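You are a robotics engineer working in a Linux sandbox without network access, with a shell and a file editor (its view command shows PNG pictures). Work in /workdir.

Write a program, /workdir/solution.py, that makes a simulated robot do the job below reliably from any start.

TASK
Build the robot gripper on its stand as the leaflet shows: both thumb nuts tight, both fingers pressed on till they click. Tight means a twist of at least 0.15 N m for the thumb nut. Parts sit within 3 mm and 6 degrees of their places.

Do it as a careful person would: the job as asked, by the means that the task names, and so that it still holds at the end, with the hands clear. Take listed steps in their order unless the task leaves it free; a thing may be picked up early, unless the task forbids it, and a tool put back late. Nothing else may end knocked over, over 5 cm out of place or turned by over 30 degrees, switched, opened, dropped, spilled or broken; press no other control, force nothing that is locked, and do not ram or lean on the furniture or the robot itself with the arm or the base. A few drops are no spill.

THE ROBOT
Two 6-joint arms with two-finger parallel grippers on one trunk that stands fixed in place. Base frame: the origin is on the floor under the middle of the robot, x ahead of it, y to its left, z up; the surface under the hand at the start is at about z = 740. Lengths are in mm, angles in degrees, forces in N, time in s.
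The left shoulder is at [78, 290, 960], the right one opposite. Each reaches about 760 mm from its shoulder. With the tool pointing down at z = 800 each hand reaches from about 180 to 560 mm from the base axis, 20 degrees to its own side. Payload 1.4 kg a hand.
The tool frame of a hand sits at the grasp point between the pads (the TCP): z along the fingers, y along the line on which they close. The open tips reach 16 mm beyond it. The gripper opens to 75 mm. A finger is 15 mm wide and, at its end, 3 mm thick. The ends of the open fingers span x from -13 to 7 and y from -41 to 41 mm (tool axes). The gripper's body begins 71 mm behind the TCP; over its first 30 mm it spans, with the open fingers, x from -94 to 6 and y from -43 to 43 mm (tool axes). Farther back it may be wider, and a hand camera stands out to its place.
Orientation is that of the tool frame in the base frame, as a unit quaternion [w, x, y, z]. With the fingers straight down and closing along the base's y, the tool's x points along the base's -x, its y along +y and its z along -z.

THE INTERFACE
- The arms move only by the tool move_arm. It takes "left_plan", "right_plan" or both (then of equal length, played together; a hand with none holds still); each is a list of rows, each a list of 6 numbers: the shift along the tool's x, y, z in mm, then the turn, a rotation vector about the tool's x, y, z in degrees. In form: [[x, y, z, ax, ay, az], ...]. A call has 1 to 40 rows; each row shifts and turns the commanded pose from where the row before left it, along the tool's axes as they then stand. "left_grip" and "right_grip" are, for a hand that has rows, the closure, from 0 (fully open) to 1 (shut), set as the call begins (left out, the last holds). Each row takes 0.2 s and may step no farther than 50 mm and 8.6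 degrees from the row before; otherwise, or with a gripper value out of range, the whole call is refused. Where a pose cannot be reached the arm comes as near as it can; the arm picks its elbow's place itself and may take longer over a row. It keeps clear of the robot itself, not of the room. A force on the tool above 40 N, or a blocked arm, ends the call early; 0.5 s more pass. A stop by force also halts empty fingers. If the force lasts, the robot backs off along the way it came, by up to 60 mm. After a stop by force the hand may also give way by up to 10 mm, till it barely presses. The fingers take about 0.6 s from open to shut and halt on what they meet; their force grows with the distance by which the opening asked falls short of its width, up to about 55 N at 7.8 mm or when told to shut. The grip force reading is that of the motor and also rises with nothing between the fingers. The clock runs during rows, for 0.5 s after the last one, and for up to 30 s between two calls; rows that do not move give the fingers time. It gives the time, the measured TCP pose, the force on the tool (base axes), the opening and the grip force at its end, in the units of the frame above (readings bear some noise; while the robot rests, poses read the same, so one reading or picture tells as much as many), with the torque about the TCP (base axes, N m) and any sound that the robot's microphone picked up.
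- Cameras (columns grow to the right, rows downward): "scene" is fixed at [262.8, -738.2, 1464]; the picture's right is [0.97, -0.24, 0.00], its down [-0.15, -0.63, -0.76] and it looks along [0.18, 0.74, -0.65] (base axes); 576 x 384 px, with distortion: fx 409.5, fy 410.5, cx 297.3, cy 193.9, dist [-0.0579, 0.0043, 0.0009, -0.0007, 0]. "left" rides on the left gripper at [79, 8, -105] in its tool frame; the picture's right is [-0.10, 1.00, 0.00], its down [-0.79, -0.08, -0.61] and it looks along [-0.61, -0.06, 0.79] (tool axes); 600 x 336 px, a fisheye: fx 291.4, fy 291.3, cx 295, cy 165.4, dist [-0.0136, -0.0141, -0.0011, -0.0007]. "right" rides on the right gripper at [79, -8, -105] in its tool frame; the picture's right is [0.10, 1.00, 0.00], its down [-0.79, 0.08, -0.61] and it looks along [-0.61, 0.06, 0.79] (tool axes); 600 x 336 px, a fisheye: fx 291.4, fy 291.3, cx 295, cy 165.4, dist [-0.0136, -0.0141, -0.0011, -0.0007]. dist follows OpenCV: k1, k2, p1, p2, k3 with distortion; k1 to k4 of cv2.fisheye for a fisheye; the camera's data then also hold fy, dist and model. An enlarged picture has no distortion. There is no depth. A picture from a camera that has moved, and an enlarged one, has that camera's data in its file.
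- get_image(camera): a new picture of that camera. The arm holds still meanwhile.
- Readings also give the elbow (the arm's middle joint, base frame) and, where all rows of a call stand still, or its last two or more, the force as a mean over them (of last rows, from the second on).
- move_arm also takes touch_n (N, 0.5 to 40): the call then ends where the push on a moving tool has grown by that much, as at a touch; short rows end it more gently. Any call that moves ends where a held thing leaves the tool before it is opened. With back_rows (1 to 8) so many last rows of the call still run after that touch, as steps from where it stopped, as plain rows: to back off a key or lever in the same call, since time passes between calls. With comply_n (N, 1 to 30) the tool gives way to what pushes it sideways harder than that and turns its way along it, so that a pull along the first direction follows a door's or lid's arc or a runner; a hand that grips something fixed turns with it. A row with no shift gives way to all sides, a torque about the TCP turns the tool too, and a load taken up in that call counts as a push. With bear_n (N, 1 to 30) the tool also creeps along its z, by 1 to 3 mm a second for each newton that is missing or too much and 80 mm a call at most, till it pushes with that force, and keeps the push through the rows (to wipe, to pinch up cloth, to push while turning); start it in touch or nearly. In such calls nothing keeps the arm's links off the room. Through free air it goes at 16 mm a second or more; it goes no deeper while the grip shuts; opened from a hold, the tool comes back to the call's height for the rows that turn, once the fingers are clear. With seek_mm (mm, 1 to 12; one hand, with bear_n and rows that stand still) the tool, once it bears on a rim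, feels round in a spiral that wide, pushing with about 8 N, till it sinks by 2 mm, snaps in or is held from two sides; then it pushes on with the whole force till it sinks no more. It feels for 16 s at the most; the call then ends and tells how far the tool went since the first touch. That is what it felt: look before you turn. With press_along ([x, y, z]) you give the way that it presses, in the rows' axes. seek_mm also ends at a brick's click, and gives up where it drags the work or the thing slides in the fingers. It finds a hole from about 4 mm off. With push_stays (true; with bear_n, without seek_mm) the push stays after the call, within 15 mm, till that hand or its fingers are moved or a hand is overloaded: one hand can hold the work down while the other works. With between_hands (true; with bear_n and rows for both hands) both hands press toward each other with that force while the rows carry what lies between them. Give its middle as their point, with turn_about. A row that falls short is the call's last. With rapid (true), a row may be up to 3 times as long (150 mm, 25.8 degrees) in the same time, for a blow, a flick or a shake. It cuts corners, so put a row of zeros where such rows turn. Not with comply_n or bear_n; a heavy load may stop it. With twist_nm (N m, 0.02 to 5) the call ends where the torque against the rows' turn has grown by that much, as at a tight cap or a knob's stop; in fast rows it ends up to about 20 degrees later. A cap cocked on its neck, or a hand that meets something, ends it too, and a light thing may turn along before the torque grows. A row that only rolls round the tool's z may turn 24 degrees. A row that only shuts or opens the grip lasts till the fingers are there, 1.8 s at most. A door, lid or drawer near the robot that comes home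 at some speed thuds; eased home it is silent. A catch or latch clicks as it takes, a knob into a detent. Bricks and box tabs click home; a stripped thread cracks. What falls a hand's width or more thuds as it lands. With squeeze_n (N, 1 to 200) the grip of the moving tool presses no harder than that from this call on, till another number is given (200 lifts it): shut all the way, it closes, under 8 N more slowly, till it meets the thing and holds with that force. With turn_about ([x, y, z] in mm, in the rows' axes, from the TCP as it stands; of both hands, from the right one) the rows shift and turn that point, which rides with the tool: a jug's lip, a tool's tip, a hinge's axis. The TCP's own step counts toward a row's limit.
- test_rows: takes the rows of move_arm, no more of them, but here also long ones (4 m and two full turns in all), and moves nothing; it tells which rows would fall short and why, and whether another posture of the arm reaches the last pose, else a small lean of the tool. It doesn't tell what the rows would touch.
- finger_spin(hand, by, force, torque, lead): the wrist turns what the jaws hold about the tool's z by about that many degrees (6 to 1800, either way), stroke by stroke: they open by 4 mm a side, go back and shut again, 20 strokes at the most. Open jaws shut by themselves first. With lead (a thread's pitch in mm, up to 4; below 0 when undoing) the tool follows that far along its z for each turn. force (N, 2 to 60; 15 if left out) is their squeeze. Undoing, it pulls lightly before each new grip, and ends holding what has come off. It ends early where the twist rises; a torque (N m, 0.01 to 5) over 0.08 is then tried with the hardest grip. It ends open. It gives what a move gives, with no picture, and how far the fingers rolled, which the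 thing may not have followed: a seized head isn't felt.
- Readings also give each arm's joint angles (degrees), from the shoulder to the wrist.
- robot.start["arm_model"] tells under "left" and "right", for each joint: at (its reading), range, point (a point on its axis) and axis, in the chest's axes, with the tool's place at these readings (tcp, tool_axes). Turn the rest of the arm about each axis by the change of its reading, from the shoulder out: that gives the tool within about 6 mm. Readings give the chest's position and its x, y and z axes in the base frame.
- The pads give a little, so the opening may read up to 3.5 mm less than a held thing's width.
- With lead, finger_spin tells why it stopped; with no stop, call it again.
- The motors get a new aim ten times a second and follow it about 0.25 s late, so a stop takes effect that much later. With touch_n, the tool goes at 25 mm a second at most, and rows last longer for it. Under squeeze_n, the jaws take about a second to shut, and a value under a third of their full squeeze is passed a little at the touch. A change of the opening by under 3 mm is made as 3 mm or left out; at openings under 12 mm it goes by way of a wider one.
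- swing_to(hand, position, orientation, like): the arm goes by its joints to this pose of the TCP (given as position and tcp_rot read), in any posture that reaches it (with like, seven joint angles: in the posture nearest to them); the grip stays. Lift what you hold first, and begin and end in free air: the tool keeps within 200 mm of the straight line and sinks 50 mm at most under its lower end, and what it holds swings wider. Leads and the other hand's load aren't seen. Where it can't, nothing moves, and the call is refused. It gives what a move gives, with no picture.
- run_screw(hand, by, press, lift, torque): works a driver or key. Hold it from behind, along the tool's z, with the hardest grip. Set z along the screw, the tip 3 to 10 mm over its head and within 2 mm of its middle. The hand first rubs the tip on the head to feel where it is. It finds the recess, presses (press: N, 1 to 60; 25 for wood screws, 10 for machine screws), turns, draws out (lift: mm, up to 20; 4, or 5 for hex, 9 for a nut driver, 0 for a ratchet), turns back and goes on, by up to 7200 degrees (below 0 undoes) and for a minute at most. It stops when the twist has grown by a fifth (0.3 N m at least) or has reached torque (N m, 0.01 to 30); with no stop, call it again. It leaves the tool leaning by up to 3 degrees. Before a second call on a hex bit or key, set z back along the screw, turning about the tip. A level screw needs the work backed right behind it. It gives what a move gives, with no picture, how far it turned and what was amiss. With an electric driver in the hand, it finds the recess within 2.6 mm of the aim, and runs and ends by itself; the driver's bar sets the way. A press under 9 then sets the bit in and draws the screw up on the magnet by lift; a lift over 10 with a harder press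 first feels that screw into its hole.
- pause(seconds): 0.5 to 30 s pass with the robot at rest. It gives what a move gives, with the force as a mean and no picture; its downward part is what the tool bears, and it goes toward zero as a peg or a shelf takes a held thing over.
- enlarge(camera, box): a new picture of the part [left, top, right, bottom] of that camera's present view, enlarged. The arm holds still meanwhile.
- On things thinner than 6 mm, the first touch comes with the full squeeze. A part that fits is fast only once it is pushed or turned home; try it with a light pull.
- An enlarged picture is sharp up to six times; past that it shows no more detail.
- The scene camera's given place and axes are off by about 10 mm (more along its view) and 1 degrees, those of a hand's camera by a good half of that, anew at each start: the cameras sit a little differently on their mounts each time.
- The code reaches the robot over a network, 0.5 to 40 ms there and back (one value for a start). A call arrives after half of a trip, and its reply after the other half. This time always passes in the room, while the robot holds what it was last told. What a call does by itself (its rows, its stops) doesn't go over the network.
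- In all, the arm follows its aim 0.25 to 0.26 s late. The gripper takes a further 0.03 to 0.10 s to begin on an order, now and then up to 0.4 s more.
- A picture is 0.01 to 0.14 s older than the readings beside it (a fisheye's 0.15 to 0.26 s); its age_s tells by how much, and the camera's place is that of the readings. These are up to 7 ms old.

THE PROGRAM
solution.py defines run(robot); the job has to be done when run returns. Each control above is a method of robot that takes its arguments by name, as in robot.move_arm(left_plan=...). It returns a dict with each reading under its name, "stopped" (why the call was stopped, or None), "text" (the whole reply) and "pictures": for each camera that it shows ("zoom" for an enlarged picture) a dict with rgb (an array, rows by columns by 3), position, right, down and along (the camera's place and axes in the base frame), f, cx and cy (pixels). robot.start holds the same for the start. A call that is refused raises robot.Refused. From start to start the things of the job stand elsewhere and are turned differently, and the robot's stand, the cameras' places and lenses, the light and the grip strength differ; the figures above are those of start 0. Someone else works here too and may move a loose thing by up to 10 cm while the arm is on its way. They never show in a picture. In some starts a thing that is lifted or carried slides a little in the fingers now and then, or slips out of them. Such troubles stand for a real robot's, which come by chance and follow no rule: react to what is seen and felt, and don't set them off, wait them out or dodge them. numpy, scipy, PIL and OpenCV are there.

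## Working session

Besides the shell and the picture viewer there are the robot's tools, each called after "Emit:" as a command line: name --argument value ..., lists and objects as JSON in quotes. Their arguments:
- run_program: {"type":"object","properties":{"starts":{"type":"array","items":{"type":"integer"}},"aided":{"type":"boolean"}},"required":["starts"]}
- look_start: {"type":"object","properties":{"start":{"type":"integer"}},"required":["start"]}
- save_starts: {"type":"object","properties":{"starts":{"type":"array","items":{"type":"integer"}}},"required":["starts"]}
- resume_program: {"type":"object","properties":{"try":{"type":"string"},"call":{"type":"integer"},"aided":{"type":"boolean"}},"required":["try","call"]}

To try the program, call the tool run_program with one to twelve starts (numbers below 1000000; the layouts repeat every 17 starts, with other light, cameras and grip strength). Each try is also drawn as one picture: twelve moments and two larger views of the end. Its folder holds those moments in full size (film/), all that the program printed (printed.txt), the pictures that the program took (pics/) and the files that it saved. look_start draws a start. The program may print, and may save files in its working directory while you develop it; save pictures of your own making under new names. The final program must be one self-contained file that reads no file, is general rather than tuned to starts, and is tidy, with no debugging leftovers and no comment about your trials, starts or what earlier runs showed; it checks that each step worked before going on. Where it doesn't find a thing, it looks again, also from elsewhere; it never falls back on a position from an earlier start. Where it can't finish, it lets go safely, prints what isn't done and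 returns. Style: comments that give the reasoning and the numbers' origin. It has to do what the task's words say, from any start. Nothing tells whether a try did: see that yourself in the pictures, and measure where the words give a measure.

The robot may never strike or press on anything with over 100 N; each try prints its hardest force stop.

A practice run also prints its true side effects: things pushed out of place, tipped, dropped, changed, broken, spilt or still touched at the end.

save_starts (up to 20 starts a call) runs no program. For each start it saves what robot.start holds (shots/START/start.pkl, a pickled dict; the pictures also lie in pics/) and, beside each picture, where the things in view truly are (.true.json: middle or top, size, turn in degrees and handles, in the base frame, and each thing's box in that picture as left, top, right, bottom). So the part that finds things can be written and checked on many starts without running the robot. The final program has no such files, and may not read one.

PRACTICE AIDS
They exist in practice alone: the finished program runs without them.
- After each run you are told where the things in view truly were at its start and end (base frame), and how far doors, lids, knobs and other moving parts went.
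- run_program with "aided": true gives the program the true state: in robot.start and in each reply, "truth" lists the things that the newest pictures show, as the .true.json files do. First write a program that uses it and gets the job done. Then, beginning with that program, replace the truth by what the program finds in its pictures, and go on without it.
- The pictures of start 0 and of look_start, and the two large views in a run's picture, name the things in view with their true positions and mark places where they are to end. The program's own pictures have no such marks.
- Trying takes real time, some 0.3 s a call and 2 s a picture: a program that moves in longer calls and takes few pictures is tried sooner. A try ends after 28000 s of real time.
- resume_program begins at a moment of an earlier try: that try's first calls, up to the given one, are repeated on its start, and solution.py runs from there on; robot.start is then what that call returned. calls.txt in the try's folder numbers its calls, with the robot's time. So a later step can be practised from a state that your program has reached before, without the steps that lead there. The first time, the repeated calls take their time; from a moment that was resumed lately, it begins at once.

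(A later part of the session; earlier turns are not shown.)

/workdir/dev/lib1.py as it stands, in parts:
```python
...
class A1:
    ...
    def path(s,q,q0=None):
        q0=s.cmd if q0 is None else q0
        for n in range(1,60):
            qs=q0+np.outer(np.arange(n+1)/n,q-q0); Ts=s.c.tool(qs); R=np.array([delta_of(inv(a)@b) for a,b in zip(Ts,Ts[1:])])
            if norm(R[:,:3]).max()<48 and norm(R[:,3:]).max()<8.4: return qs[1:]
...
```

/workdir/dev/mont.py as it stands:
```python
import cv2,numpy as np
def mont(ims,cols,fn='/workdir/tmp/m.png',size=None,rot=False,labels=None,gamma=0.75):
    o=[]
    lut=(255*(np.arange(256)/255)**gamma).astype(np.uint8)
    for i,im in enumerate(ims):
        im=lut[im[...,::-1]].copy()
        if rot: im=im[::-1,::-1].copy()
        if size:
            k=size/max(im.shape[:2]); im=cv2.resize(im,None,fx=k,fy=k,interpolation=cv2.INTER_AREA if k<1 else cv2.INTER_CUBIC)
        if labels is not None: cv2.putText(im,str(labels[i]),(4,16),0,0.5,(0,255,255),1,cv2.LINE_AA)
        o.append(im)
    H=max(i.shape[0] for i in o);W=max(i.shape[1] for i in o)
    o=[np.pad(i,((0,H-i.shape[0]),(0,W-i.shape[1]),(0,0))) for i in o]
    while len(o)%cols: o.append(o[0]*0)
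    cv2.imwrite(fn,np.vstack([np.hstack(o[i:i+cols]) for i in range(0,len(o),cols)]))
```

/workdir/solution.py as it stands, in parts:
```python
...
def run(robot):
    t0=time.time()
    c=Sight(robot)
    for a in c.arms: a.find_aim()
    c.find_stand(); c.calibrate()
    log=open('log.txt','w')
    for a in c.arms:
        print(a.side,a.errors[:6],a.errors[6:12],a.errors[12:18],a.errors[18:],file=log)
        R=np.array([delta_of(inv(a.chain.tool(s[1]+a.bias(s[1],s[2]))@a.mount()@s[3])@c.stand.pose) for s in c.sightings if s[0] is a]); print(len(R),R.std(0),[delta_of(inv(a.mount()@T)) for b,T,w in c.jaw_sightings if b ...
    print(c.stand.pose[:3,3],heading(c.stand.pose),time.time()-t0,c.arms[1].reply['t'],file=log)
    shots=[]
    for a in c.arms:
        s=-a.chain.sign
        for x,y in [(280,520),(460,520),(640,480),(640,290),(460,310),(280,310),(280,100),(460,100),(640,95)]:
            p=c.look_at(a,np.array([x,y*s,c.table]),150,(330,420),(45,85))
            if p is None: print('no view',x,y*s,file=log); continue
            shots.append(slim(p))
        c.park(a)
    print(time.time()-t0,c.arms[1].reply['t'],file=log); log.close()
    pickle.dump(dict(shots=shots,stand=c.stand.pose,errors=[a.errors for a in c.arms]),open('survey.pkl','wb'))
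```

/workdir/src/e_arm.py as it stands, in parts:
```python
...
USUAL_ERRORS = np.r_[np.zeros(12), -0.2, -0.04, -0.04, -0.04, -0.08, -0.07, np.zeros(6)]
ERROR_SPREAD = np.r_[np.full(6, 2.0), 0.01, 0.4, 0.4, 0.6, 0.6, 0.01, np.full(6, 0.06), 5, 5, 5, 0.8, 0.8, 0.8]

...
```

View /workdir/runs/012_start10/film.png

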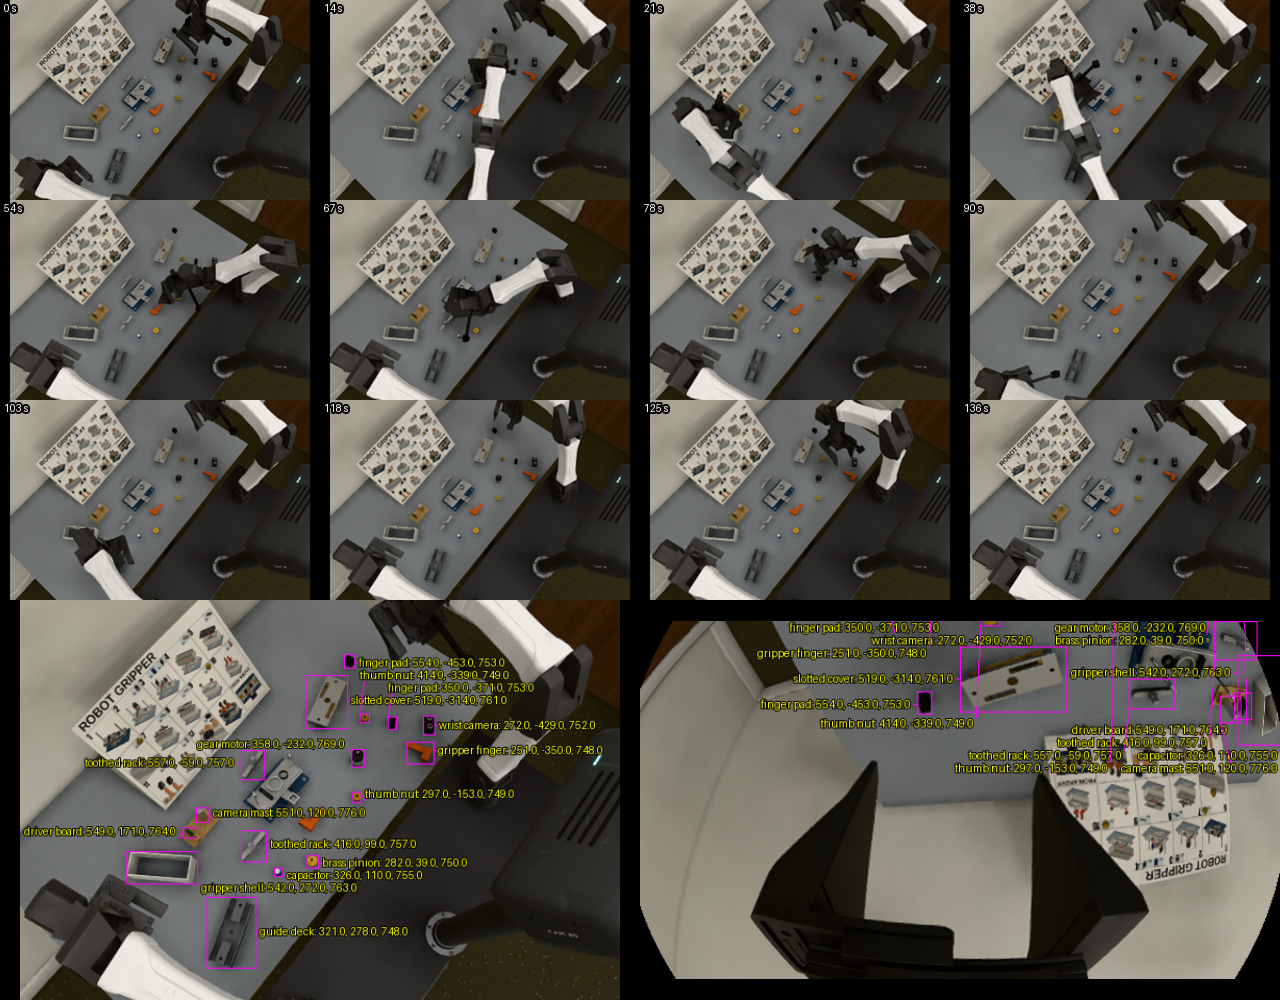

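```bash
cd /workdir; python -c "
import sys; sys.path[:0]=['src','dev']
from viz import *
d=pickle.load(open('runs/012_start10/survey.pkl','rb'))
mont([s['rgb'] for s in d['shots']],5,size=330,rot=True,labels=range(99))
for s in d['shots']: print(s['f'],s['pose'][:3,3],s['pose'][:3,2])
"
```

```text
584.2 [ 246.71  349.84 1029.85] [ 0.28  0.66 -0.7 ]
669.5 [ 285.91  331.74 1024.47] [ 0.43  0.64 -0.64]
717.6 [ 392.68  331.85 1035.15] [ 0.62  0.54 -0.57]
682.6 [ 386.09  271.98 1041.12] [ 0.79  0.12 -0.6 ]
582.4 [ 346.42  242.95 1057.41] [ 0.5   0.18 -0.85]
595.2 [ 262.37  279.84 1081.59] [ 0.28  0.23 -0.93]
681.5 [ 182.49  322.68 1054.56] [ 0.45 -0.52 -0.72]
709.0 [ 247.85  293.12 1027.08] [ 0.67 -0.53 -0.52]
705.1 [ 445.28  292.68 1032.35] [ 0.48 -0.66 -0.58]
641.4 [ 241.13 -346.78 1063.47] [ 0.28 -0.6  -0.75]
699.1 [ 287.31 -363.45 1074.85] [ 0.43 -0.6  -0.67]
751.7 [ 401.88 -324.38 1035.25] [ 0.56 -0.48 -0.67]
652.4 [ 384.62 -283.51 1011.13] [ 0.8  -0.02 -0.6 ]
575.9 [ 344.52 -263.35 1050.98] [ 0.54 -0.25 -0.81]
579.1 [ 232.72 -289.63 1074.02] [ 0.39 -0.04 -0.92]
721.6 [ 193.48 -321.26 1073.81] [ 0.39  0.54 -0.75]
689.4 [ 256.99 -271.52 1047.16] [ 0.57  0.6  -0.57]
716.1 [ 428.74 -296.93 1033.98] [ 0.47  0.69 -0.55]
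```

View /workdir/tmp/m.png

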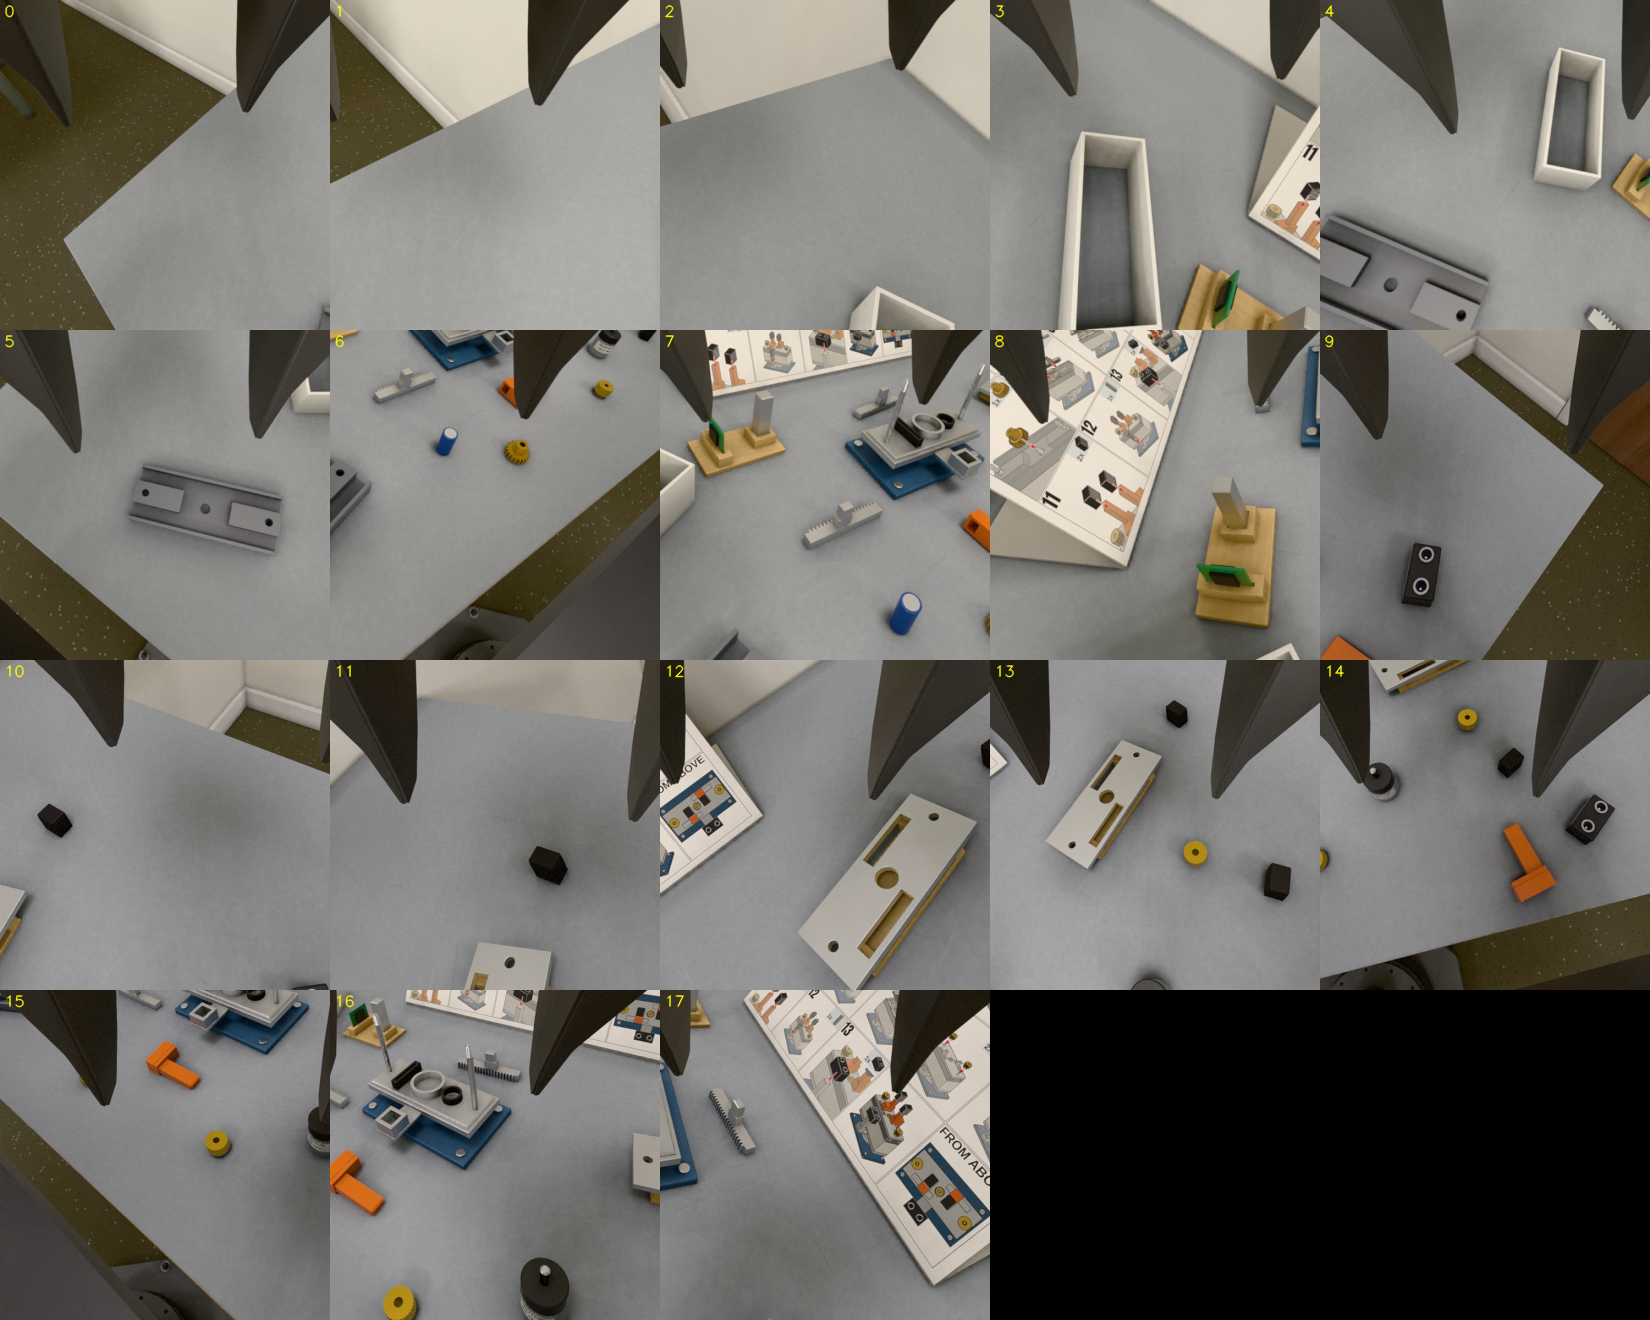

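```bash
cd /workdir; python - <<'E'
s=open('solution.py').read()
s=s.replace("errors=[a.errors for a in c.arms]),","errors=[a.errors for a in c.arms],sight=[(s[0].side,)+s[1:] for s in c.sightings],jaws=[(s[0].side,)+s[1:] for s in c.jaw_sightings],start=dict(robot.start)),")
open('solution.py','w').write(s)
s=open('src/e_arm.py').read()
s=s.replace("0.01, 0.4, 0.4, 0.6, 0.6, 0.01, np.full(6, 0.06), 5, 5, 5, 0.8, 0.8, 0.8]","0.01, 0.6, 0.6, 1.2, 1.0, 0.01, np.full(6, 0.08), 5, 5, 5, 0.8, 0.8, 0.8]")
open('src/e_arm.py','w').write(s)
E
python -c "
import pickle
d=pickle.load(open('shots/0/start.pkl','rb')); print(type(d), list(d))"
```

```text
<class 'dict'> ['stopped', 'text', 't', 'left_position', 'left_tcp_rot', 'left_contact_force', 'left_moment', 'left_width', 'left_grasp_force', 'left_joint angles', 'left_elbow', 'right_position', 'right_tcp_rot', 'right_contact_force', 'right_moment', 'right_width', 'right_grasp_force', 'right_joint angles', 'right_elbow', 'chest position', 'chest axes', 'pictures', 'arm_model']
```

Emit:
run_program --starts '[0,1,2,3,4,5,6,7,8]'

```text
start 0: the program ran to its end; ended at 141 s after 79 calls; force stops 0; side effects: none; picture: runs/013_start0/film.png
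truly, at the start (base frame, mm): gear motor middle [417.0, 171.0, 769.0], turned 158.0 degrees; driver board middle [565.0, 219.0, 764.0], turned -102.0 degrees; capacitor middle [284.0, 62.0, 755.0], turned 88.0 degrees; gripper shell middle [556.0, 348.0, 763.0], turned -17.0 degrees; guide deck middle [418.0, 301.0, 748.0], turned -78.0 degrees; brass pinion middle [418.0, -31.0, 750.0], turned -167.0 degrees; slotted cover middle [624.0, -335.0, 761.0], turned -89.0 degrees; toothed rack middle [631.0, 443.0, 757.0], turned -6.0 degrees; finger pad middle [425.0, -357.0, 753.0], turned 33.0 degrees; toothed rack middle [429.0, 489.0, 757.0], turned 157.0 degrees; finger pad middle [348.0, -51.0, 753.0], turned -125.0 degrees; camera mast middle [554.0, 169.0, 776.0], turned -102.0 degrees; wrist camera middle [491.0, -240.0, 752.0], turned -38.0 degrees; thumb nut middle [552.0, -122.0, 749.0], turned -80.0 degrees; gripper finger middle [426.0, 48.0, 748.0], turned -168.0 degrees; thumb nut middle [421.0, -221.0, 749.0], turned -147.0 degrees
truly, at the end (base frame, mm): gear motor middle [417.0, 171.0, 769.0], turned 158.0 degrees; driver board middle [565.0, 219.0, 764.0], turned -102.0 degrees; capacitor middle [284.0, 62.0, 755.0], turned 88.0 degrees; gripper shell middle [556.0, 348.0, 763.0], turned -17.0 degrees; guide deck middle [418.0, 301.0, 748.0], turned -78.0 degrees; brass pinion middle [418.0, -31.0, 750.0], turned -167.0 degrees; slotted cover middle [624.0, -335.0, 761.0], turned -89.0 degrees; toothed rack middle [631.0, 443.0, 757.0], turned -6.0 degrees; finger pad middle [425.0, -357.0, 753.0], turned 33.0 degrees; toothed rack middle [429.0, 489.0, 757.0], turned 157.0 degrees; finger pad middle [348.0, -51.0, 753.0], turned -125.0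 degrees; camera mast middle [554.0, 169.0, 776.0], turned -102.0 degrees; wrist camera middle [491.0, -240.0, 752.0], turned -38.0 degrees; thumb nut middle [552.0, -122.0, 749.0], turned -80.0 degrees; gripper finger middle [426.0, 48.0, 748.0], turned -168.0 degrees; thumb nut middle [421.0, -221.0, 749.0], turned -147.0 degrees

start 1: the program ran to its end; ended at 139 s after 79 calls; force stops 0; side effects: none; picture: runs/013_start1/film.png
truly, at the start (base frame, mm): gear motor middle [286.0, -205.0, 769.0], turned 149.0 degrees; driver board middle [474.0, 117.0, 764.0], turned -113.0 degrees; capacitor middle [356.0, -200.0, 755.0], turned 72.0 degrees; gripper shell middle [661.0, 236.0, 763.0], turned 7.0 degrees; guide deck middle [268.0, 281.0, 748.0], turned 2.0 degrees; brass pinion middle [225.0, -96.0, 750.0], turned 13.0 degrees; slotted cover middle [545.0, -455.0, 761.0], turned -69.0 degrees; toothed rack middle [358.0, 434.0, 757.0], turned 41.0 degrees; finger pad middle [298.0, -129.0, 753.0], turned -1.0 degrees; toothed rack middle [248.0, 124.0, 757.0], turned 175.0 degrees; finger pad middle [344.0, -266.0, 753.0], turned -142.0 degrees; camera mast middle [454.0, 70.0, 776.0], turned -113.0 degrees; wrist camera middle [340.0, -511.0, 752.0], turned -135.0 degrees; thumb nut middle [535.0, -106.0, 749.0], turned -179.0 degrees; gripper finger middle [267.0, -302.0, 748.0], turned 178.0 degrees; thumb nut middle [479.0, -85.0, 749.0], turned 47.0 degrees
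truly, at the end (base frame, mm): gear motor middle [286.0, -205.0, 769.0], turned 149.0 degrees; driver board middle [474.0, 117.0, 764.0], turned -113.0 degrees; capacitor middle [356.0, -200.0, 755.0], turned 72.0 degrees; gripper shell middle [661.0, 236.0, 763.0], turned 7.0 degrees; guide deck middle [268.0, 281.0, 748.0], turned 2.0 degrees; brass pinion middle [225.0, -96.0, 750.0], turned 13.0 degrees; slotted cover middle [545.0, -455.0, 761.0], turned -69.0 degrees; toothed rack middle [358.0, 434.0, 757.0], turned 41.0 degrees; finger pad middle [298.0, -129.0, 753.0], turned -1.0 degrees; toothed rack middle [248.0, 124.0, 757.0], turned 175.0 degrees; finger pad middle [344.0, -266.0, 753.0], turned -142.0 degrees; camera mast middle [454.0, 70.0, 776.0], turned -113.0 degrees; wrist camera middle [340.0, -511.0, 752.0], turned -135.0 degrees; thumb nut middle [535.0, -106.0, 749.0], turned -179.0 degrees; gripper finger middle [267.0, -302.0, 748.0], turned 178.0 degrees; thumb nut middle [479.0, -85.0, 749.0], turned 47.0 degrees

start 2: the program ran to its end; ended at 135 s after 79 calls; force stops 0; side effects: none; picture: runs/013_start2/film.png
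truly, at the start (base frame, mm): gear motor middle [595.0, 271.0, 769.0], turned 105.0 degrees; driver board middle [529.0, 191.0, 764.0], turned -59.0 degrees; capacitor middle [256.0, 274.0, 755.0], turned -142.0 degrees; gripper shell middle [657.0, 392.0, 763.0], turned 38.0 degrees; guide deck middle [453.0, 376.0, 748.0], turned -144.0 degrees; brass pinion middle [388.0, 498.0, 750.0], turned 158.0 degrees; slotted cover middle [597.0, -281.0, 761.0], turned -89.0 degrees; toothed rack middle [401.0, 237.0, 757.0], turned -44.0 degrees; finger pad middle [529.0, -234.0, 753.0], turned 1.0 degrees; toothed rack middle [550.0, 18.0, 757.0], turned -67.0 degrees; finger pad middle [312.0, 10.0, 753.0], turned -53.0 degrees; camera mast middle [555.0, 147.0, 776.0], turned -59.0 degrees; wrist camera middle [281.0, -115.0, 752.0], turned -83.0 degrees; thumb nut middle [420.0, -174.0, 749.0], turned -60.0 degrees; gripper finger middle [268.0, 188.0, 748.0], turned -139.0 degrees; thumb nut middle [405.0, -53.0, 749.0], turned -75.0 degrees
truly, at the end (base frame, mm): gear motor middle [595.0, 271.0, 769.0], turned 105.0 degrees; driver board middle [529.0, 191.0, 764.0], turned -59.0 degrees; capacitor middle [256.0, 274.0, 755.0], turned -142.0 degrees; gripper shell middle [657.0, 392.0, 763.0], turned 38.0 degrees; guide deck middle [453.0, 376.0, 748.0], turned -144.0 degrees; brass pinion middle [388.0, 498.0, 750.0], turned 158.0 degrees; slotted cover middle [597.0, -281.0, 761.0], turned -89.0 degrees; toothed rack middle [401.0, 237.0, 757.0], turned -44.0 degrees; finger pad middle [529.0, -234.0, 753.0], turned 1.0 degrees; toothed rack middle [550.0, 18.0, 757.0], turned -67.0 degrees; finger pad middle [312.0, 10.0, 753.0], turned -53.0 degrees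; camera mast middle [555.0, 147.0, 776.0], turned -59.0 degrees; wrist camera middle [281.0, -115.0, 752.0], turned -83.0 degrees; thumb nut middle [420.0, -174.0, 749.0], turned -60.0 degrees; gripper finger middle [268.0, 188.0, 748.0], turned -139.0 degrees; thumb nut middle [405.0, -53.0, 749.0], turned -75.0 degrees

start 3: the program ran to its end; ended at 143 s after 80 calls; force stops 0; side effects: none; picture: runs/013_start3/film.png
truly, at the start (base frame, mm): gear motor middle [369.0, -59.0, 769.0], turned 110.0 degrees; driver board middle [584.0, 126.0, 764.0], turned -92.0 degrees; capacitor middle [434.0, 42.0, 755.0], turned 116.0 degrees; gripper shell middle [603.0, 268.0, 763.0], turned 163.0 degrees; guide deck middle [407.0, 335.0, 748.0], turned -100.0 degrees; brass pinion middle [323.0, -3.0, 750.0], turned -84.0 degrees; slotted cover middle [574.0, -423.0, 761.0], turned -86.0 degrees; toothed rack middle [276.0, 412.0, 757.0], turned 167.0 degrees; finger pad middle [358.0, -349.0, 753.0], turned 140.0 degrees; toothed rack middle [447.0, 161.0, 757.0], turned 41.0 degrees; finger pad middle [295.0, -214.0, 753.0], turned 109.0 degrees; camera mast middle [582.0, 75.0, 776.0], turned -92.0 degrees; wrist camera middle [336.0, 154.0, 752.0], turned 19.0 degrees; thumb nut middle [542.0, -313.0, 749.0], turned 29.0 degrees; gripper finger middle [304.0, -142.0, 748.0], turned -125.0 degrees; thumb nut middle [265.0, -392.0, 749.0], turned -136.0 degrees
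truly, at the end (base frame, mm): gear motor middle [369.0, -59.0, 769.0], turned 110.0 degrees; driver board middle [584.0, 126.0, 764.0], turned -92.0 degrees; capacitor middle [434.0, 42.0, 755.0], turned 116.0 degrees; gripper shell middle [603.0, 268.0, 763.0], turned 163.0 degrees; guide deck middle [407.0, 335.0, 748.0], turned -100.0 degrees; brass pinion middle [323.0, -3.0, 750.0], turned -84.0 degrees; slotted cover middle [574.0, -423.0, 761.0], turned -86.0 degrees; toothed rack middle [276.0, 412.0, 757.0], turned 167.0 degrees; finger pad middle [358.0, -349.0, 753.0], turned 140.0 degrees; toothed rack middle [447.0, 161.0, 757.0], turned 41.0 degrees; finger pad middle [295.0, -214.0, 753.0], turned 109.0 degrees; camera mast middle [582.0, 75.0, 776.0], turned -92.0 degrees; wrist camera middle [336.0, 154.0, 752.0], turned 19.0 degrees; thumb nut middle [542.0, -313.0, 749.0], turned 29.0 degrees; gripper finger middle [304.0, -142.0, 748.0], turned -125.0 degrees; thumb nut middle [265.0, -392.0, 749.0], turned -136.0 degrees

start 4: the program ran to its end; ended at 137 s after 79 calls; force stops 0; side effects: none; picture: runs/013_start4/film.png
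truly, at the start (base frame, mm): gear motor middle [404.0, -16.0, 769.0], turned -89.0 degrees; driver board middle [515.0, 148.0, 764.0], turned -126.0 degrees; capacitor middle [470.0, 40.0, 755.0], turned -145.0 degrees; gripper shell middle [631.0, 332.0, 763.0], turned -126.0 degrees; guide deck middle [451.0, 403.0, 748.0], turned -22.0 degrees; brass pinion middle [308.0, 243.0, 750.0], turned -151.0 degrees; slotted cover middle [497.0, -430.0, 761.0], turned -111.0 degrees; toothed rack middle [331.0, 60.0, 757.0], turned 41.0 degrees; finger pad middle [343.0, -55.0, 753.0], turned -70.0 degrees; toothed rack middle [306.0, 332.0, 757.0], turned 91.0 degrees; finger pad middle [327.0, -464.0, 753.0], turned -41.0 degrees; camera mast middle [485.0, 107.0, 776.0], turned -126.0 degrees; wrist camera middle [563.0, -143.0, 752.0], turned 8.0 degrees; thumb nut middle [415.0, -258.0, 749.0], turned 47.0 degrees; gripper finger middle [514.0, -293.0, 748.0], turned 4.0 degrees; thumb nut middle [303.0, -393.0, 749.0], turned 34.0 degrees
truly, at the end (base frame, mm): gear motor middle [404.0, -16.0, 769.0], turned -89.0 degrees; driver board middle [515.0, 148.0, 764.0], turned -126.0 degrees; capacitor middle [470.0, 40.0, 755.0], turned -145.0 degrees; gripper shell middle [631.0, 332.0, 763.0], turned -126.0 degrees; guide deck middle [451.0, 403.0, 748.0], turned -22.0 degrees; brass pinion middle [308.0, 243.0, 750.0], turned -151.0 degrees; slotted cover middle [497.0, -430.0, 761.0], turned -111.0 degrees; toothed rack middle [331.0, 60.0, 757.0], turned 41.0 degrees; finger pad middle [343.0, -55.0, 753.0], turned -70.0 degrees; toothed rack middle [306.0, 332.0, 757.0], turned 91.0 degrees; finger pad middle [327.0, -464.0, 753.0], turned -41.0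 degrees; camera mast middle [485.0, 107.0, 776.0], turned -126.0 degrees; wrist camera middle [563.0, -143.0, 752.0], turned 8.0 degrees; thumb nut middle [415.0, -258.0, 749.0], turned 47.0 degrees; gripper finger middle [514.0, -293.0, 748.0], turned 4.0 degrees; thumb nut middle [303.0, -393.0, 749.0], turned 34.0 degrees

start 5: the program ran to its end; ended at 132 s after 80 calls; force stops 0; side effects: none; picture: runs/013_start5/film.png
truly, at the start (base frame, mm): gear motor middle [244.0, 161.0, 769.0], turned 76.0 degrees; driver board middle [555.0, 206.0, 764.0], turned -61.0 degrees; capacitor middle [448.0, 449.0, 755.0], turned 139.0 degrees; gripper shell middle [458.0, 331.0, 763.0], turned -160.0 degrees; guide deck middle [329.0, 498.0, 748.0], turned 99.0 degrees; brass pinion middle [244.0, 324.0, 750.0], turned -100.0 degrees; slotted cover middle [433.0, -214.0, 761.0], turned -107.0 degrees; toothed rack middle [255.0, 259.0, 757.0], turned 136.0 degrees; finger pad middle [349.0, -208.0, 753.0], turned 48.0 degrees; toothed rack middle [313.0, 37.0, 757.0], turned 75.0 degrees; finger pad middle [702.0, -257.0, 753.0], turned 99.0 degrees; camera mast middle [580.0, 162.0, 776.0], turned -61.0 degrees; wrist camera middle [531.0, -176.0, 752.0], turned 69.0 degrees; thumb nut middle [417.0, 244.0, 749.0], turned -29.0 degrees; gripper finger middle [372.0, -29.0, 748.0], turned -85.0 degrees; thumb nut middle [493.0, -68.0, 749.0], turned 116.0 degrees
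truly, at the end (base frame, mm): gear motor middle [244.0, 161.0, 769.0], turned 76.0 degrees; driver board middle [555.0, 206.0, 764.0], turned -61.0 degrees; capacitor middle [448.0, 449.0, 755.0], turned 139.0 degrees; gripper shell middle [458.0, 331.0, 763.0], turned -160.0 degrees; guide deck middle [329.0, 498.0, 748.0], turned 99.0 degrees; brass pinion middle [244.0, 324.0, 750.0], turned -100.0 degrees; slotted cover middle [433.0, -214.0, 761.0], turned -107.0 degrees; toothed rack middle [255.0, 259.0, 757.0], turned 136.0 degrees; finger pad middle [349.0, -208.0, 753.0], turned 48.0 degrees; toothed rack middle [313.0, 37.0, 757.0], turned 75.0 degrees; finger pad middle [702.0, -257.0, 753.0], turned 99.0 degrees; camera mast middle [580.0, 162.0, 776.0], turned -61.0 degrees; wrist camera middle [531.0, -176.0, 752.0], turned 69.0 degrees; thumb nut middle [417.0, 244.0, 749.0], turned -29.0 degrees; gripper finger middle [372.0, -29.0, 748.0], turned -85.0 degrees; thumb nut middle [493.0, -68.0, 749.0], turned 116.0 degrees

start 6: the program ran to its end; ended at 137 s after 79 calls; force stops 0; side effects: none; picture: runs/013_start6/film.png
truly, at the start (base frame, mm): gear motor middle [500.0, 216.0, 769.0], turned -100.0 degrees; driver board middle [578.0, 351.0, 764.0], turned -114.0 degrees; capacitor middle [571.0, 128.0, 755.0], turned -50.0 degrees; gripper shell middle [315.0, 351.0, 763.0], turned 72.0 degrees; guide deck middle [539.0, 456.0, 748.0], turned 150.0 degrees; brass pinion middle [430.0, 195.0, 750.0], turned 31.0 degrees; slotted cover middle [514.0, -217.0, 761.0], turned -77.0 degrees; toothed rack middle [454.0, 600.0, 757.0], turned 23.0 degrees; finger pad middle [553.0, 13.0, 753.0], turned 146.0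 degrees; toothed rack middle [350.0, 208.0, 757.0], turned -124.0 degrees; finger pad middle [380.0, -189.0, 753.0], turned -133.0 degrees; camera mast middle [557.0, 305.0, 776.0], turned -114.0 degrees; wrist camera middle [376.0, 60.0, 752.0], turned -172.0 degrees; thumb nut middle [234.0, -68.0, 749.0], turned -77.0 degrees; gripper finger middle [234.0, -127.0, 748.0], turned 159.0 degrees; thumb nut middle [240.0, 4.0, 749.0], turned 60.0 degrees
truly, at the end (base frame, mm): gear motor middle [500.0, 216.0, 769.0], turned -100.0 degrees; driver board middle [578.0, 351.0, 764.0], turned -114.0 degrees; capacitor middle [571.0, 128.0, 755.0], turned -50.0 degrees; gripper shell middle [315.0, 351.0, 763.0], turned 72.0 degrees; guide deck middle [539.0, 456.0, 748.0], turned 150.0 degrees; brass pinion middle [430.0, 195.0, 750.0], turned 31.0 degrees; slotted cover middle [514.0, -217.0, 761.0], turned -77.0 degrees; toothed rack middle [454.0, 600.0, 757.0], turned 23.0 degrees; finger pad middle [553.0, 13.0, 753.0], turned 146.0 degrees; toothed rack middle [350.0, 208.0, 757.0], turned -124.0 degrees; finger pad middle [380.0, -189.0, 753.0], turned -133.0 degrees; camera mast middle [557.0, 305.0, 776.0], turned -114.0 degrees; wrist camera middle [376.0, 60.0, 752.0], turned -172.0 degrees; thumb nut middle [234.0, -68.0, 749.0], turned -77.0 degrees; gripper finger middle [234.0, -127.0, 748.0], turned 159.0 degrees; thumb nut middle [240.0, 4.0, 749.0], turned 60.0 degrees

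start 7: the program ran to its end; ended at 130 s after 81 calls; force stops 0; side effects: none; picture: runs/013_start7/film.png
truly, at the start (base frame, mm): gear motor middle [409.0, -49.0, 769.0], turned 75.0 degrees; driver board middle [645.0, 164.0, 764.0], turned -98.0 degrees; capacitor middle [340.0, -70.0, 755.0], turned 151.0 degrees; gripper shell middle [384.0, 84.0, 763.0], turned 173.0 degrees; guide deck middle [516.0, 130.0, 748.0], turned 100.0 degrees; brass pinion middle [573.0, 282.0, 750.0], turned -136.0 degrees; slotted cover middle [540.0, -448.0, 761.0], turned -101.0 degrees; toothed rack middle [409.0, 242.0, 757.0], turned -105.0 degrees; finger pad middle [533.0, -247.0, 753.0], turned 33.0 degrees; toothed rack middle [328.0, 232.0, 757.0], turned -112.0 degrees; finger pad middle [598.0, -311.0, 753.0], turned 100.0 degrees; camera mast middle [638.0, 113.0, 776.0], turned -98.0 degrees; wrist camera middle [405.0, -281.0, 752.0], turned 81.0 degrees; thumb nut middle [526.0, -312.0, 749.0], turned -63.0 degrees; gripper finger middle [695.0, -13.0, 748.0], turned 156.0 degrees; thumb nut middle [463.0, -499.0, 749.0], turned -150.0 degrees
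truly, at the end (base frame, mm): gear motor middle [409.0, -49.0, 769.0], turned 75.0 degrees; driver board middle [645.0, 164.0, 764.0], turned -98.0 degrees; capacitor middle [340.0, -70.0, 755.0], turned 151.0 degrees; gripper shell middle [384.0, 84.0, 763.0], turned 173.0 degrees; guide deck middle [516.0, 130.0, 748.0], turned 100.0 degrees; brass pinion middle [573.0, 282.0, 750.0], turned -136.0 degrees; slotted cover middle [540.0, -448.0, 761.0], turned -101.0 degrees; toothed rack middle [409.0, 242.0, 757.0], turned -105.0 degrees; finger pad middle [533.0, -247.0, 753.0], turned 33.0 degrees; toothed rack middle [328.0, 232.0, 757.0], turned -112.0 degrees; finger pad middle [598.0, -311.0, 753.0], turned 100.0 degrees; camera mast middle [638.0, 113.0, 776.0], turned -98.0 degrees; wrist camera middle [405.0, -281.0, 752.0], turned 81.0 degrees; thumb nut middle [526.0, -312.0, 749.0], turned -63.0 degrees; gripper finger middle [695.0, -13.0, 748.0], turned 156.0 degrees; thumb nut middle [463.0, -499.0, 749.0], turned -150.0 degrees

start 8: the program ran to its end; ended at 141 s after 79 calls; force stops 0; side effects: none; picture: runs/013_start8/film.png
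truly, at the start (base frame, mm): gear motor middle [534.0, -172.0, 769.0], turned -170.0 degrees; driver board middle [439.0, 147.0, 764.0], turned -88.0 degrees; capacitor middle [504.0, -28.0, 755.0], turned -115.0 degrees; gripper shell middle [441.0, 347.0, 763.0], turned -47.0 degrees; guide deck middle [308.0, 395.0, 748.0], turned -96.0 degrees; brass pinion middle [536.0, 126.0, 750.0], turned 58.0 degrees; slotted cover middle [602.0, -343.0, 761.0], turned -121.0 degrees; toothed rack middle [203.0, 375.0, 757.0], turned 107.0 degrees; finger pad middle [210.0, -438.0, 753.0], turned -43.0 degrees; toothed rack middle [386.0, 102.0, 757.0], turned -90.0 degrees; finger pad middle [427.0, -443.0, 753.0], turned 40.0 degrees; camera mast middle [441.0, 97.0, 776.0], turned -88.0 degrees; wrist camera middle [276.0, -363.0, 752.0], turned 160.0 degrees; thumb nut middle [266.0, -202.0, 749.0], turned -112.0 degrees; gripper finger middle [241.0, 4.0, 748.0], turned 53.0 degrees; thumb nut middle [444.0, -137.0, 749.0], turned -41.0 degrees
truly, at the end (base frame, mm): gear motor middle [534.0, -172.0, 769.0], turned -170.0 degrees; driver board middle [439.0, 147.0, 764.0], turned -88.0 degrees; capacitor middle [504.0, -28.0, 755.0], turned -115.0 degrees; gripper shell middle [441.0, 347.0, 763.0], turned -47.0 degrees; guide deck middle [308.0, 395.0, 748.0], turned -96.0 degrees; brass pinion middle [536.0, 126.0, 750.0], turned 58.0 degrees; slotted cover middle [602.0, -343.0, 761.0], turned -121.0 degrees; toothed rack middle [203.0, 375.0, 757.0], turned 107.0 degrees; finger pad middle [210.0, -438.0, 753.0], turned -43.0 degrees; toothed rack middle [386.0, 102.0, 757.0], turned -90.0 degrees; finger pad middle [427.0, -443.0, 753.0], turned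 40.0 degrees; camera mast middle [441.0, 97.0, 776.0], turned -88.0 degrees; wrist camera middle [276.0, -363.0, 752.0], turned 160.0 degrees; thumb nut middle [266.0, -202.0, 749.0], turned -112.0 degrees; gripper finger middle [241.0, 4.0, 748.0], turned 53.0 degrees; thumb nut middle [444.0, -137.0, 749.0], turned -41.0 degrees
```

```bash
cd /workdir; for i in 0 1 2 3 4 5 6 7 8; do echo "== $i"; sed 's/\[array.*//' runs/013_start$i/log.txt; done; head -c 900 shots/0/pics/000_scene.true.json
```

```text
== 0
left [-1.5   0.49 -2.99  1.08  0.32 -3.03] [-0.    0.1   3.12 -0.79 -1.28  0.  ] [-0.19 -0.04 -0.01 -0.07 -0.18 -0.24] [ 2.84 -0.59 12.21  0.8  -0.26 -0.09]
8 [0.59 0.93 1.29 0.19 0.13 0.14] 
right [ 0.92  0.52 -1.39 -1.86 -0.34  0.18] [-0.    0.06  1.06  1.57  1.3   0.  ] [-0.15 -0.09 -0.01  0.04 -0.05 -0.1 ] [ 2.21 -2.03 -5.54 -0.72 -0.19 -0.64]
8 [0.6  0.34 0.9  0.19 0.15 0.13] 
[517.49  16.61 738.74] -88.73525235626602 114.41768908500671 91.1
173.88719844818115 141.5
== 1
left [ 1.85 -0.25 -1.61 -3.45  1.61 -2.99] [ 0.    0.79  0.91  1.63 -0.37 -0.  ] [-0.24 -0.17 -0.06  0.   -0.13 -0.09] [ 3.24 -0.19  6.99 -0.36 -0.26  0.19]
8 [0.88 0.69 2.26 0.78 0.44 0.38] 
right [-0.57 -0.5  -1.33 -1.38  2.5   1.43] [-0.    0.24  2.01  0.97  2.06 -0.  ] [-0.14  0.04 -0.04 -0.1   0.01 -0.1 ] [ 5.37 -5.94  3.54 -0.4   0.09 -0.6 ]
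8 [0.51 0.9  0.36 0.18 0.16 0.06] 
[ 424.32 -103.82  738.56] -91.28963394062362 111.42669630050659 87.7
177.3689432144165 138.6
== 2
left [-1.11 -0.75 -0.72 -1.27 -0.24 -0.16] [ 0.    0.4   1.29  0.47  0.42 -0.  ] [-0.16 -0.01  0.   -0.06 -0.21 -0.11] [-2.3  -0.16 -0.94  0.2   0.07 -0.38]
8 [0.4  0.26 0.52 0.24 0.12 0.12] 
right [-0.25 -0.64 -0.82 -2.36 -1.56 -0.23] [-0.    0.77  0.36  1.44  2.29  0.  ] [-0.15 -0.07  0.08 -0.05  0.12 -0.13] [ 0.63 -1.3  12.25  0.34  0.2   0.64]
8 [0.6  0.39 0.64 0.12 0.12 0.16] 
[473.2   61.59 740.52] -89.18136214319483 108.69086337089539 85.3
172.78468132019043 134.7
== 3
left [ 0.96 -0.03 -1.12 -3.69 -2.67  1.37] [-0.    0.49 -0.07  1.8   0.37 -0.  ] [-0.15  0.01  0.03  0.   -0.2  -0.14] [ 2.38 -3.47  0.9   0.02 -0.55  0.42]
8 [1.18 0.67 1.07 0.2  0.14 0.19] 
right [-1.67  0.   -0.95  0.44  2.52 -3.27] [-0.    0.38  0.58  1.46 -0.64 -0.  ] [-0.14 -0.14  0.05  0.04  0.03 -0.13] [ 3.75 -2.75 10.79  0.57 -0.49  0.63]
8 [1.11 0.54 0.61 0.22 0.25 0.11] 
[475.17 -65.37 740.48] -92.05656214716201 120.10882878303528 91.8
184.3787281513214 143.4
== 4
left [ 0.61 -0.5   0.12  0.19  0.03  1.04] [-0.    0.6  -0.59  2.09 -1.27  0.  ] [-0.16 -0.11 -0.01 -0.03 -0.16 -0.06] [ -0.51  -3.23 -13.18   0.68  -0.62   0.03]
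8 [0.42 0.75 1.1  0.27 0.05 0.16] 
right [-1.07  0.29 -0.19  2.57  0.83  0.26] [-0.   -0.   -0.25  1.47  1.02  0.  ] [-0.14 -0.03  0.04  0.05 -0.07 -0.11] [-0.55 -8.31 -9.3  -0.39 -0.42 -0.  ]
8 [0.46 0.51 0.58 0.19 0.14 0.14] 
[463.13 -52.43 742.24] -90.828897396373 118.70311689376831 85.5
190.0447483062744 136.8
== 5
left [-3.33 -0.78 -0.37 -0.41 -1.96  4.7 ] [ 0.    0.69  0.37  2.54 -1.28 -0.  ] [-0.23 -0.05 -0.06  0.01 -0.35 -0.05] [ 1.95 -2.86 -8.1   0.2   0.52 -0.8 ]
8 [0.88 0.44 0.42 0.19 0.15 0.18] 
right [ 1.71 -1.33 -0.25 -6.42 -0.48 -3.32] [ 0.    0.62  0.64  1.74  1.22 -0.  ] [-0.12  0.01  0.05  0.08 -0.12 -0.06] [-2.33 -0.8   1.43 -0.19  0.54 -0.19]
8 [1.2  1.4  2.41 0.54 0.3  0.12] 
[479.91  69.34 740.36] -87.44625339824371 113.34239292144775 82.3
184.2988064289093 132.2
== 6
left [-2.72 -0.8  -1.2   5.43 -0.34 -0.26] [-0.    0.53  1.61  0.95 -0.71 -0.  ] [-0.11 -0.04 -0.06 -0.13 -0.21 -0.03] [ -1.8   -7.18 -13.21  -0.06   0.74  -0.84]
8 [0.36 0.77 0.58 0.12 0.18 0.16] 
right [ 1.33 -1.28 -0.53  0.78 -1.06  1.82] [-0.    0.71  0.65  1.56  4.72  0.  ] [-0.2  -0.07 -0.04 -0.03 -0.13 -0.11] [ 1.02 -5.39 -1.61 -0.29  0.93  0.06]
8 [0.55 0.76 0.57 0.31 0.1  0.11] 
[450.72 119.87 744.23] -87.87979987885568 121.25412774085999 86.2
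190.61273884773254 137.2
== 7
left [-1.32 -0.15 -0.69  1.99 -0.84  0.14] [-0.    0.42  0.72  0.57  2.65  0.  ] [-0.2   0.    0.05 -0.02 -0.16 -0.1 ] [-5.14 -4.36  3.67 -0.21 -0.17  0.06]
8 [0.82 0.46 0.85 0.27 0.16 0.11] 
right [ 0.38  0.01  0.33 -0.   -0.21  0.57] [ 0.    0.14 -0.37  0.56  1.04 -0.  ] [-0.14 -0.1   0.02 -0.07  0.06 -0.2 ] [-8.13  3.43  3.64 -0.67  0.52 -0.3 ]
8 [0.41 0.56 0.62 0.17 0.17 0.17] 
[563.65 -88.75 740.  ] -89.30236072808823 109.16025853157043 81.8
172.57375621795654 130.4
== 8
left [-0.84  0.2  -1.15  1.34  0.67 -0.66] [-0.    0.37  1.01  1.68 -0.69  0.  ] [-0.16 -0.08 -0.03 -0.02 -0.11 -0.08] [ 0.5   1.3  12.06 -0.31  0.45 -1.14]
8 [0.63 0.44 0.65 0.27 0.13 0.17] 
right [ 0.21 -0.23 -0.89 -0.39 -0.12  1.61] [-0.    0.5   1.03  1.4  -1.12  0.  ] [-0.11  0.08 -0.01 -0.08 -0.24 -0.15] [-0.69 -4.01 -0.3  -0.46  0.32 -0.16]
8 [0.68 0.43 0.56 0.19 0.09 0.14] 
[415.19 -39.88 740.04] -89.28071496684113 119.29369831085205 88.7
190.0438539981842 140.7
{"time_s": 0.0, "things": [{"name": "gear motor", "centre": [417.0, 171.0, 769.0], "size": [30.0, 30.0, 58.0], "yaw": 158.0, "tilt": 0, "foot_top_z": [740.0, 798.0], "box": [265, 163, 276, 183]}, {"name": "driver board", "centre": [565.0, 219.0, 764.0], "size": [8.0, 34.0, 36.0], "yaw": -102.0, "tilt": 2, "foot_top_z": [746.0, 782.0], "box": [310, 151, 322, 159]}, {"name": "capacitor", "centre": [284.0, 62.0, 755.0], "size": [16.0, 16.0, 30.0], "yaw": 88.0, "tilt": 0, "foot_top_z": [740.0, 770.0], "box": [225, 203, 232, 216]}, {"name": "gripper shell", "centre": [556.0, 348.0, 763.0], "size": [144.0, 56.0, 46.0], "yaw": -17.0, "tilt": 0, "foot_top_z": [740.0, 786.0], "box": [279, 124, 325, 146]}, {"name": "guide deck", "centre": [418.0, 301.0, 748.0], "size": [144.0, 56.0, 17.0], "yaw": -78.0, "tilt": 0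, "foot_top_z": [740.0, 757.0], "box": [248, 137, 281, 170]}, {"name": "brass pinion",
```

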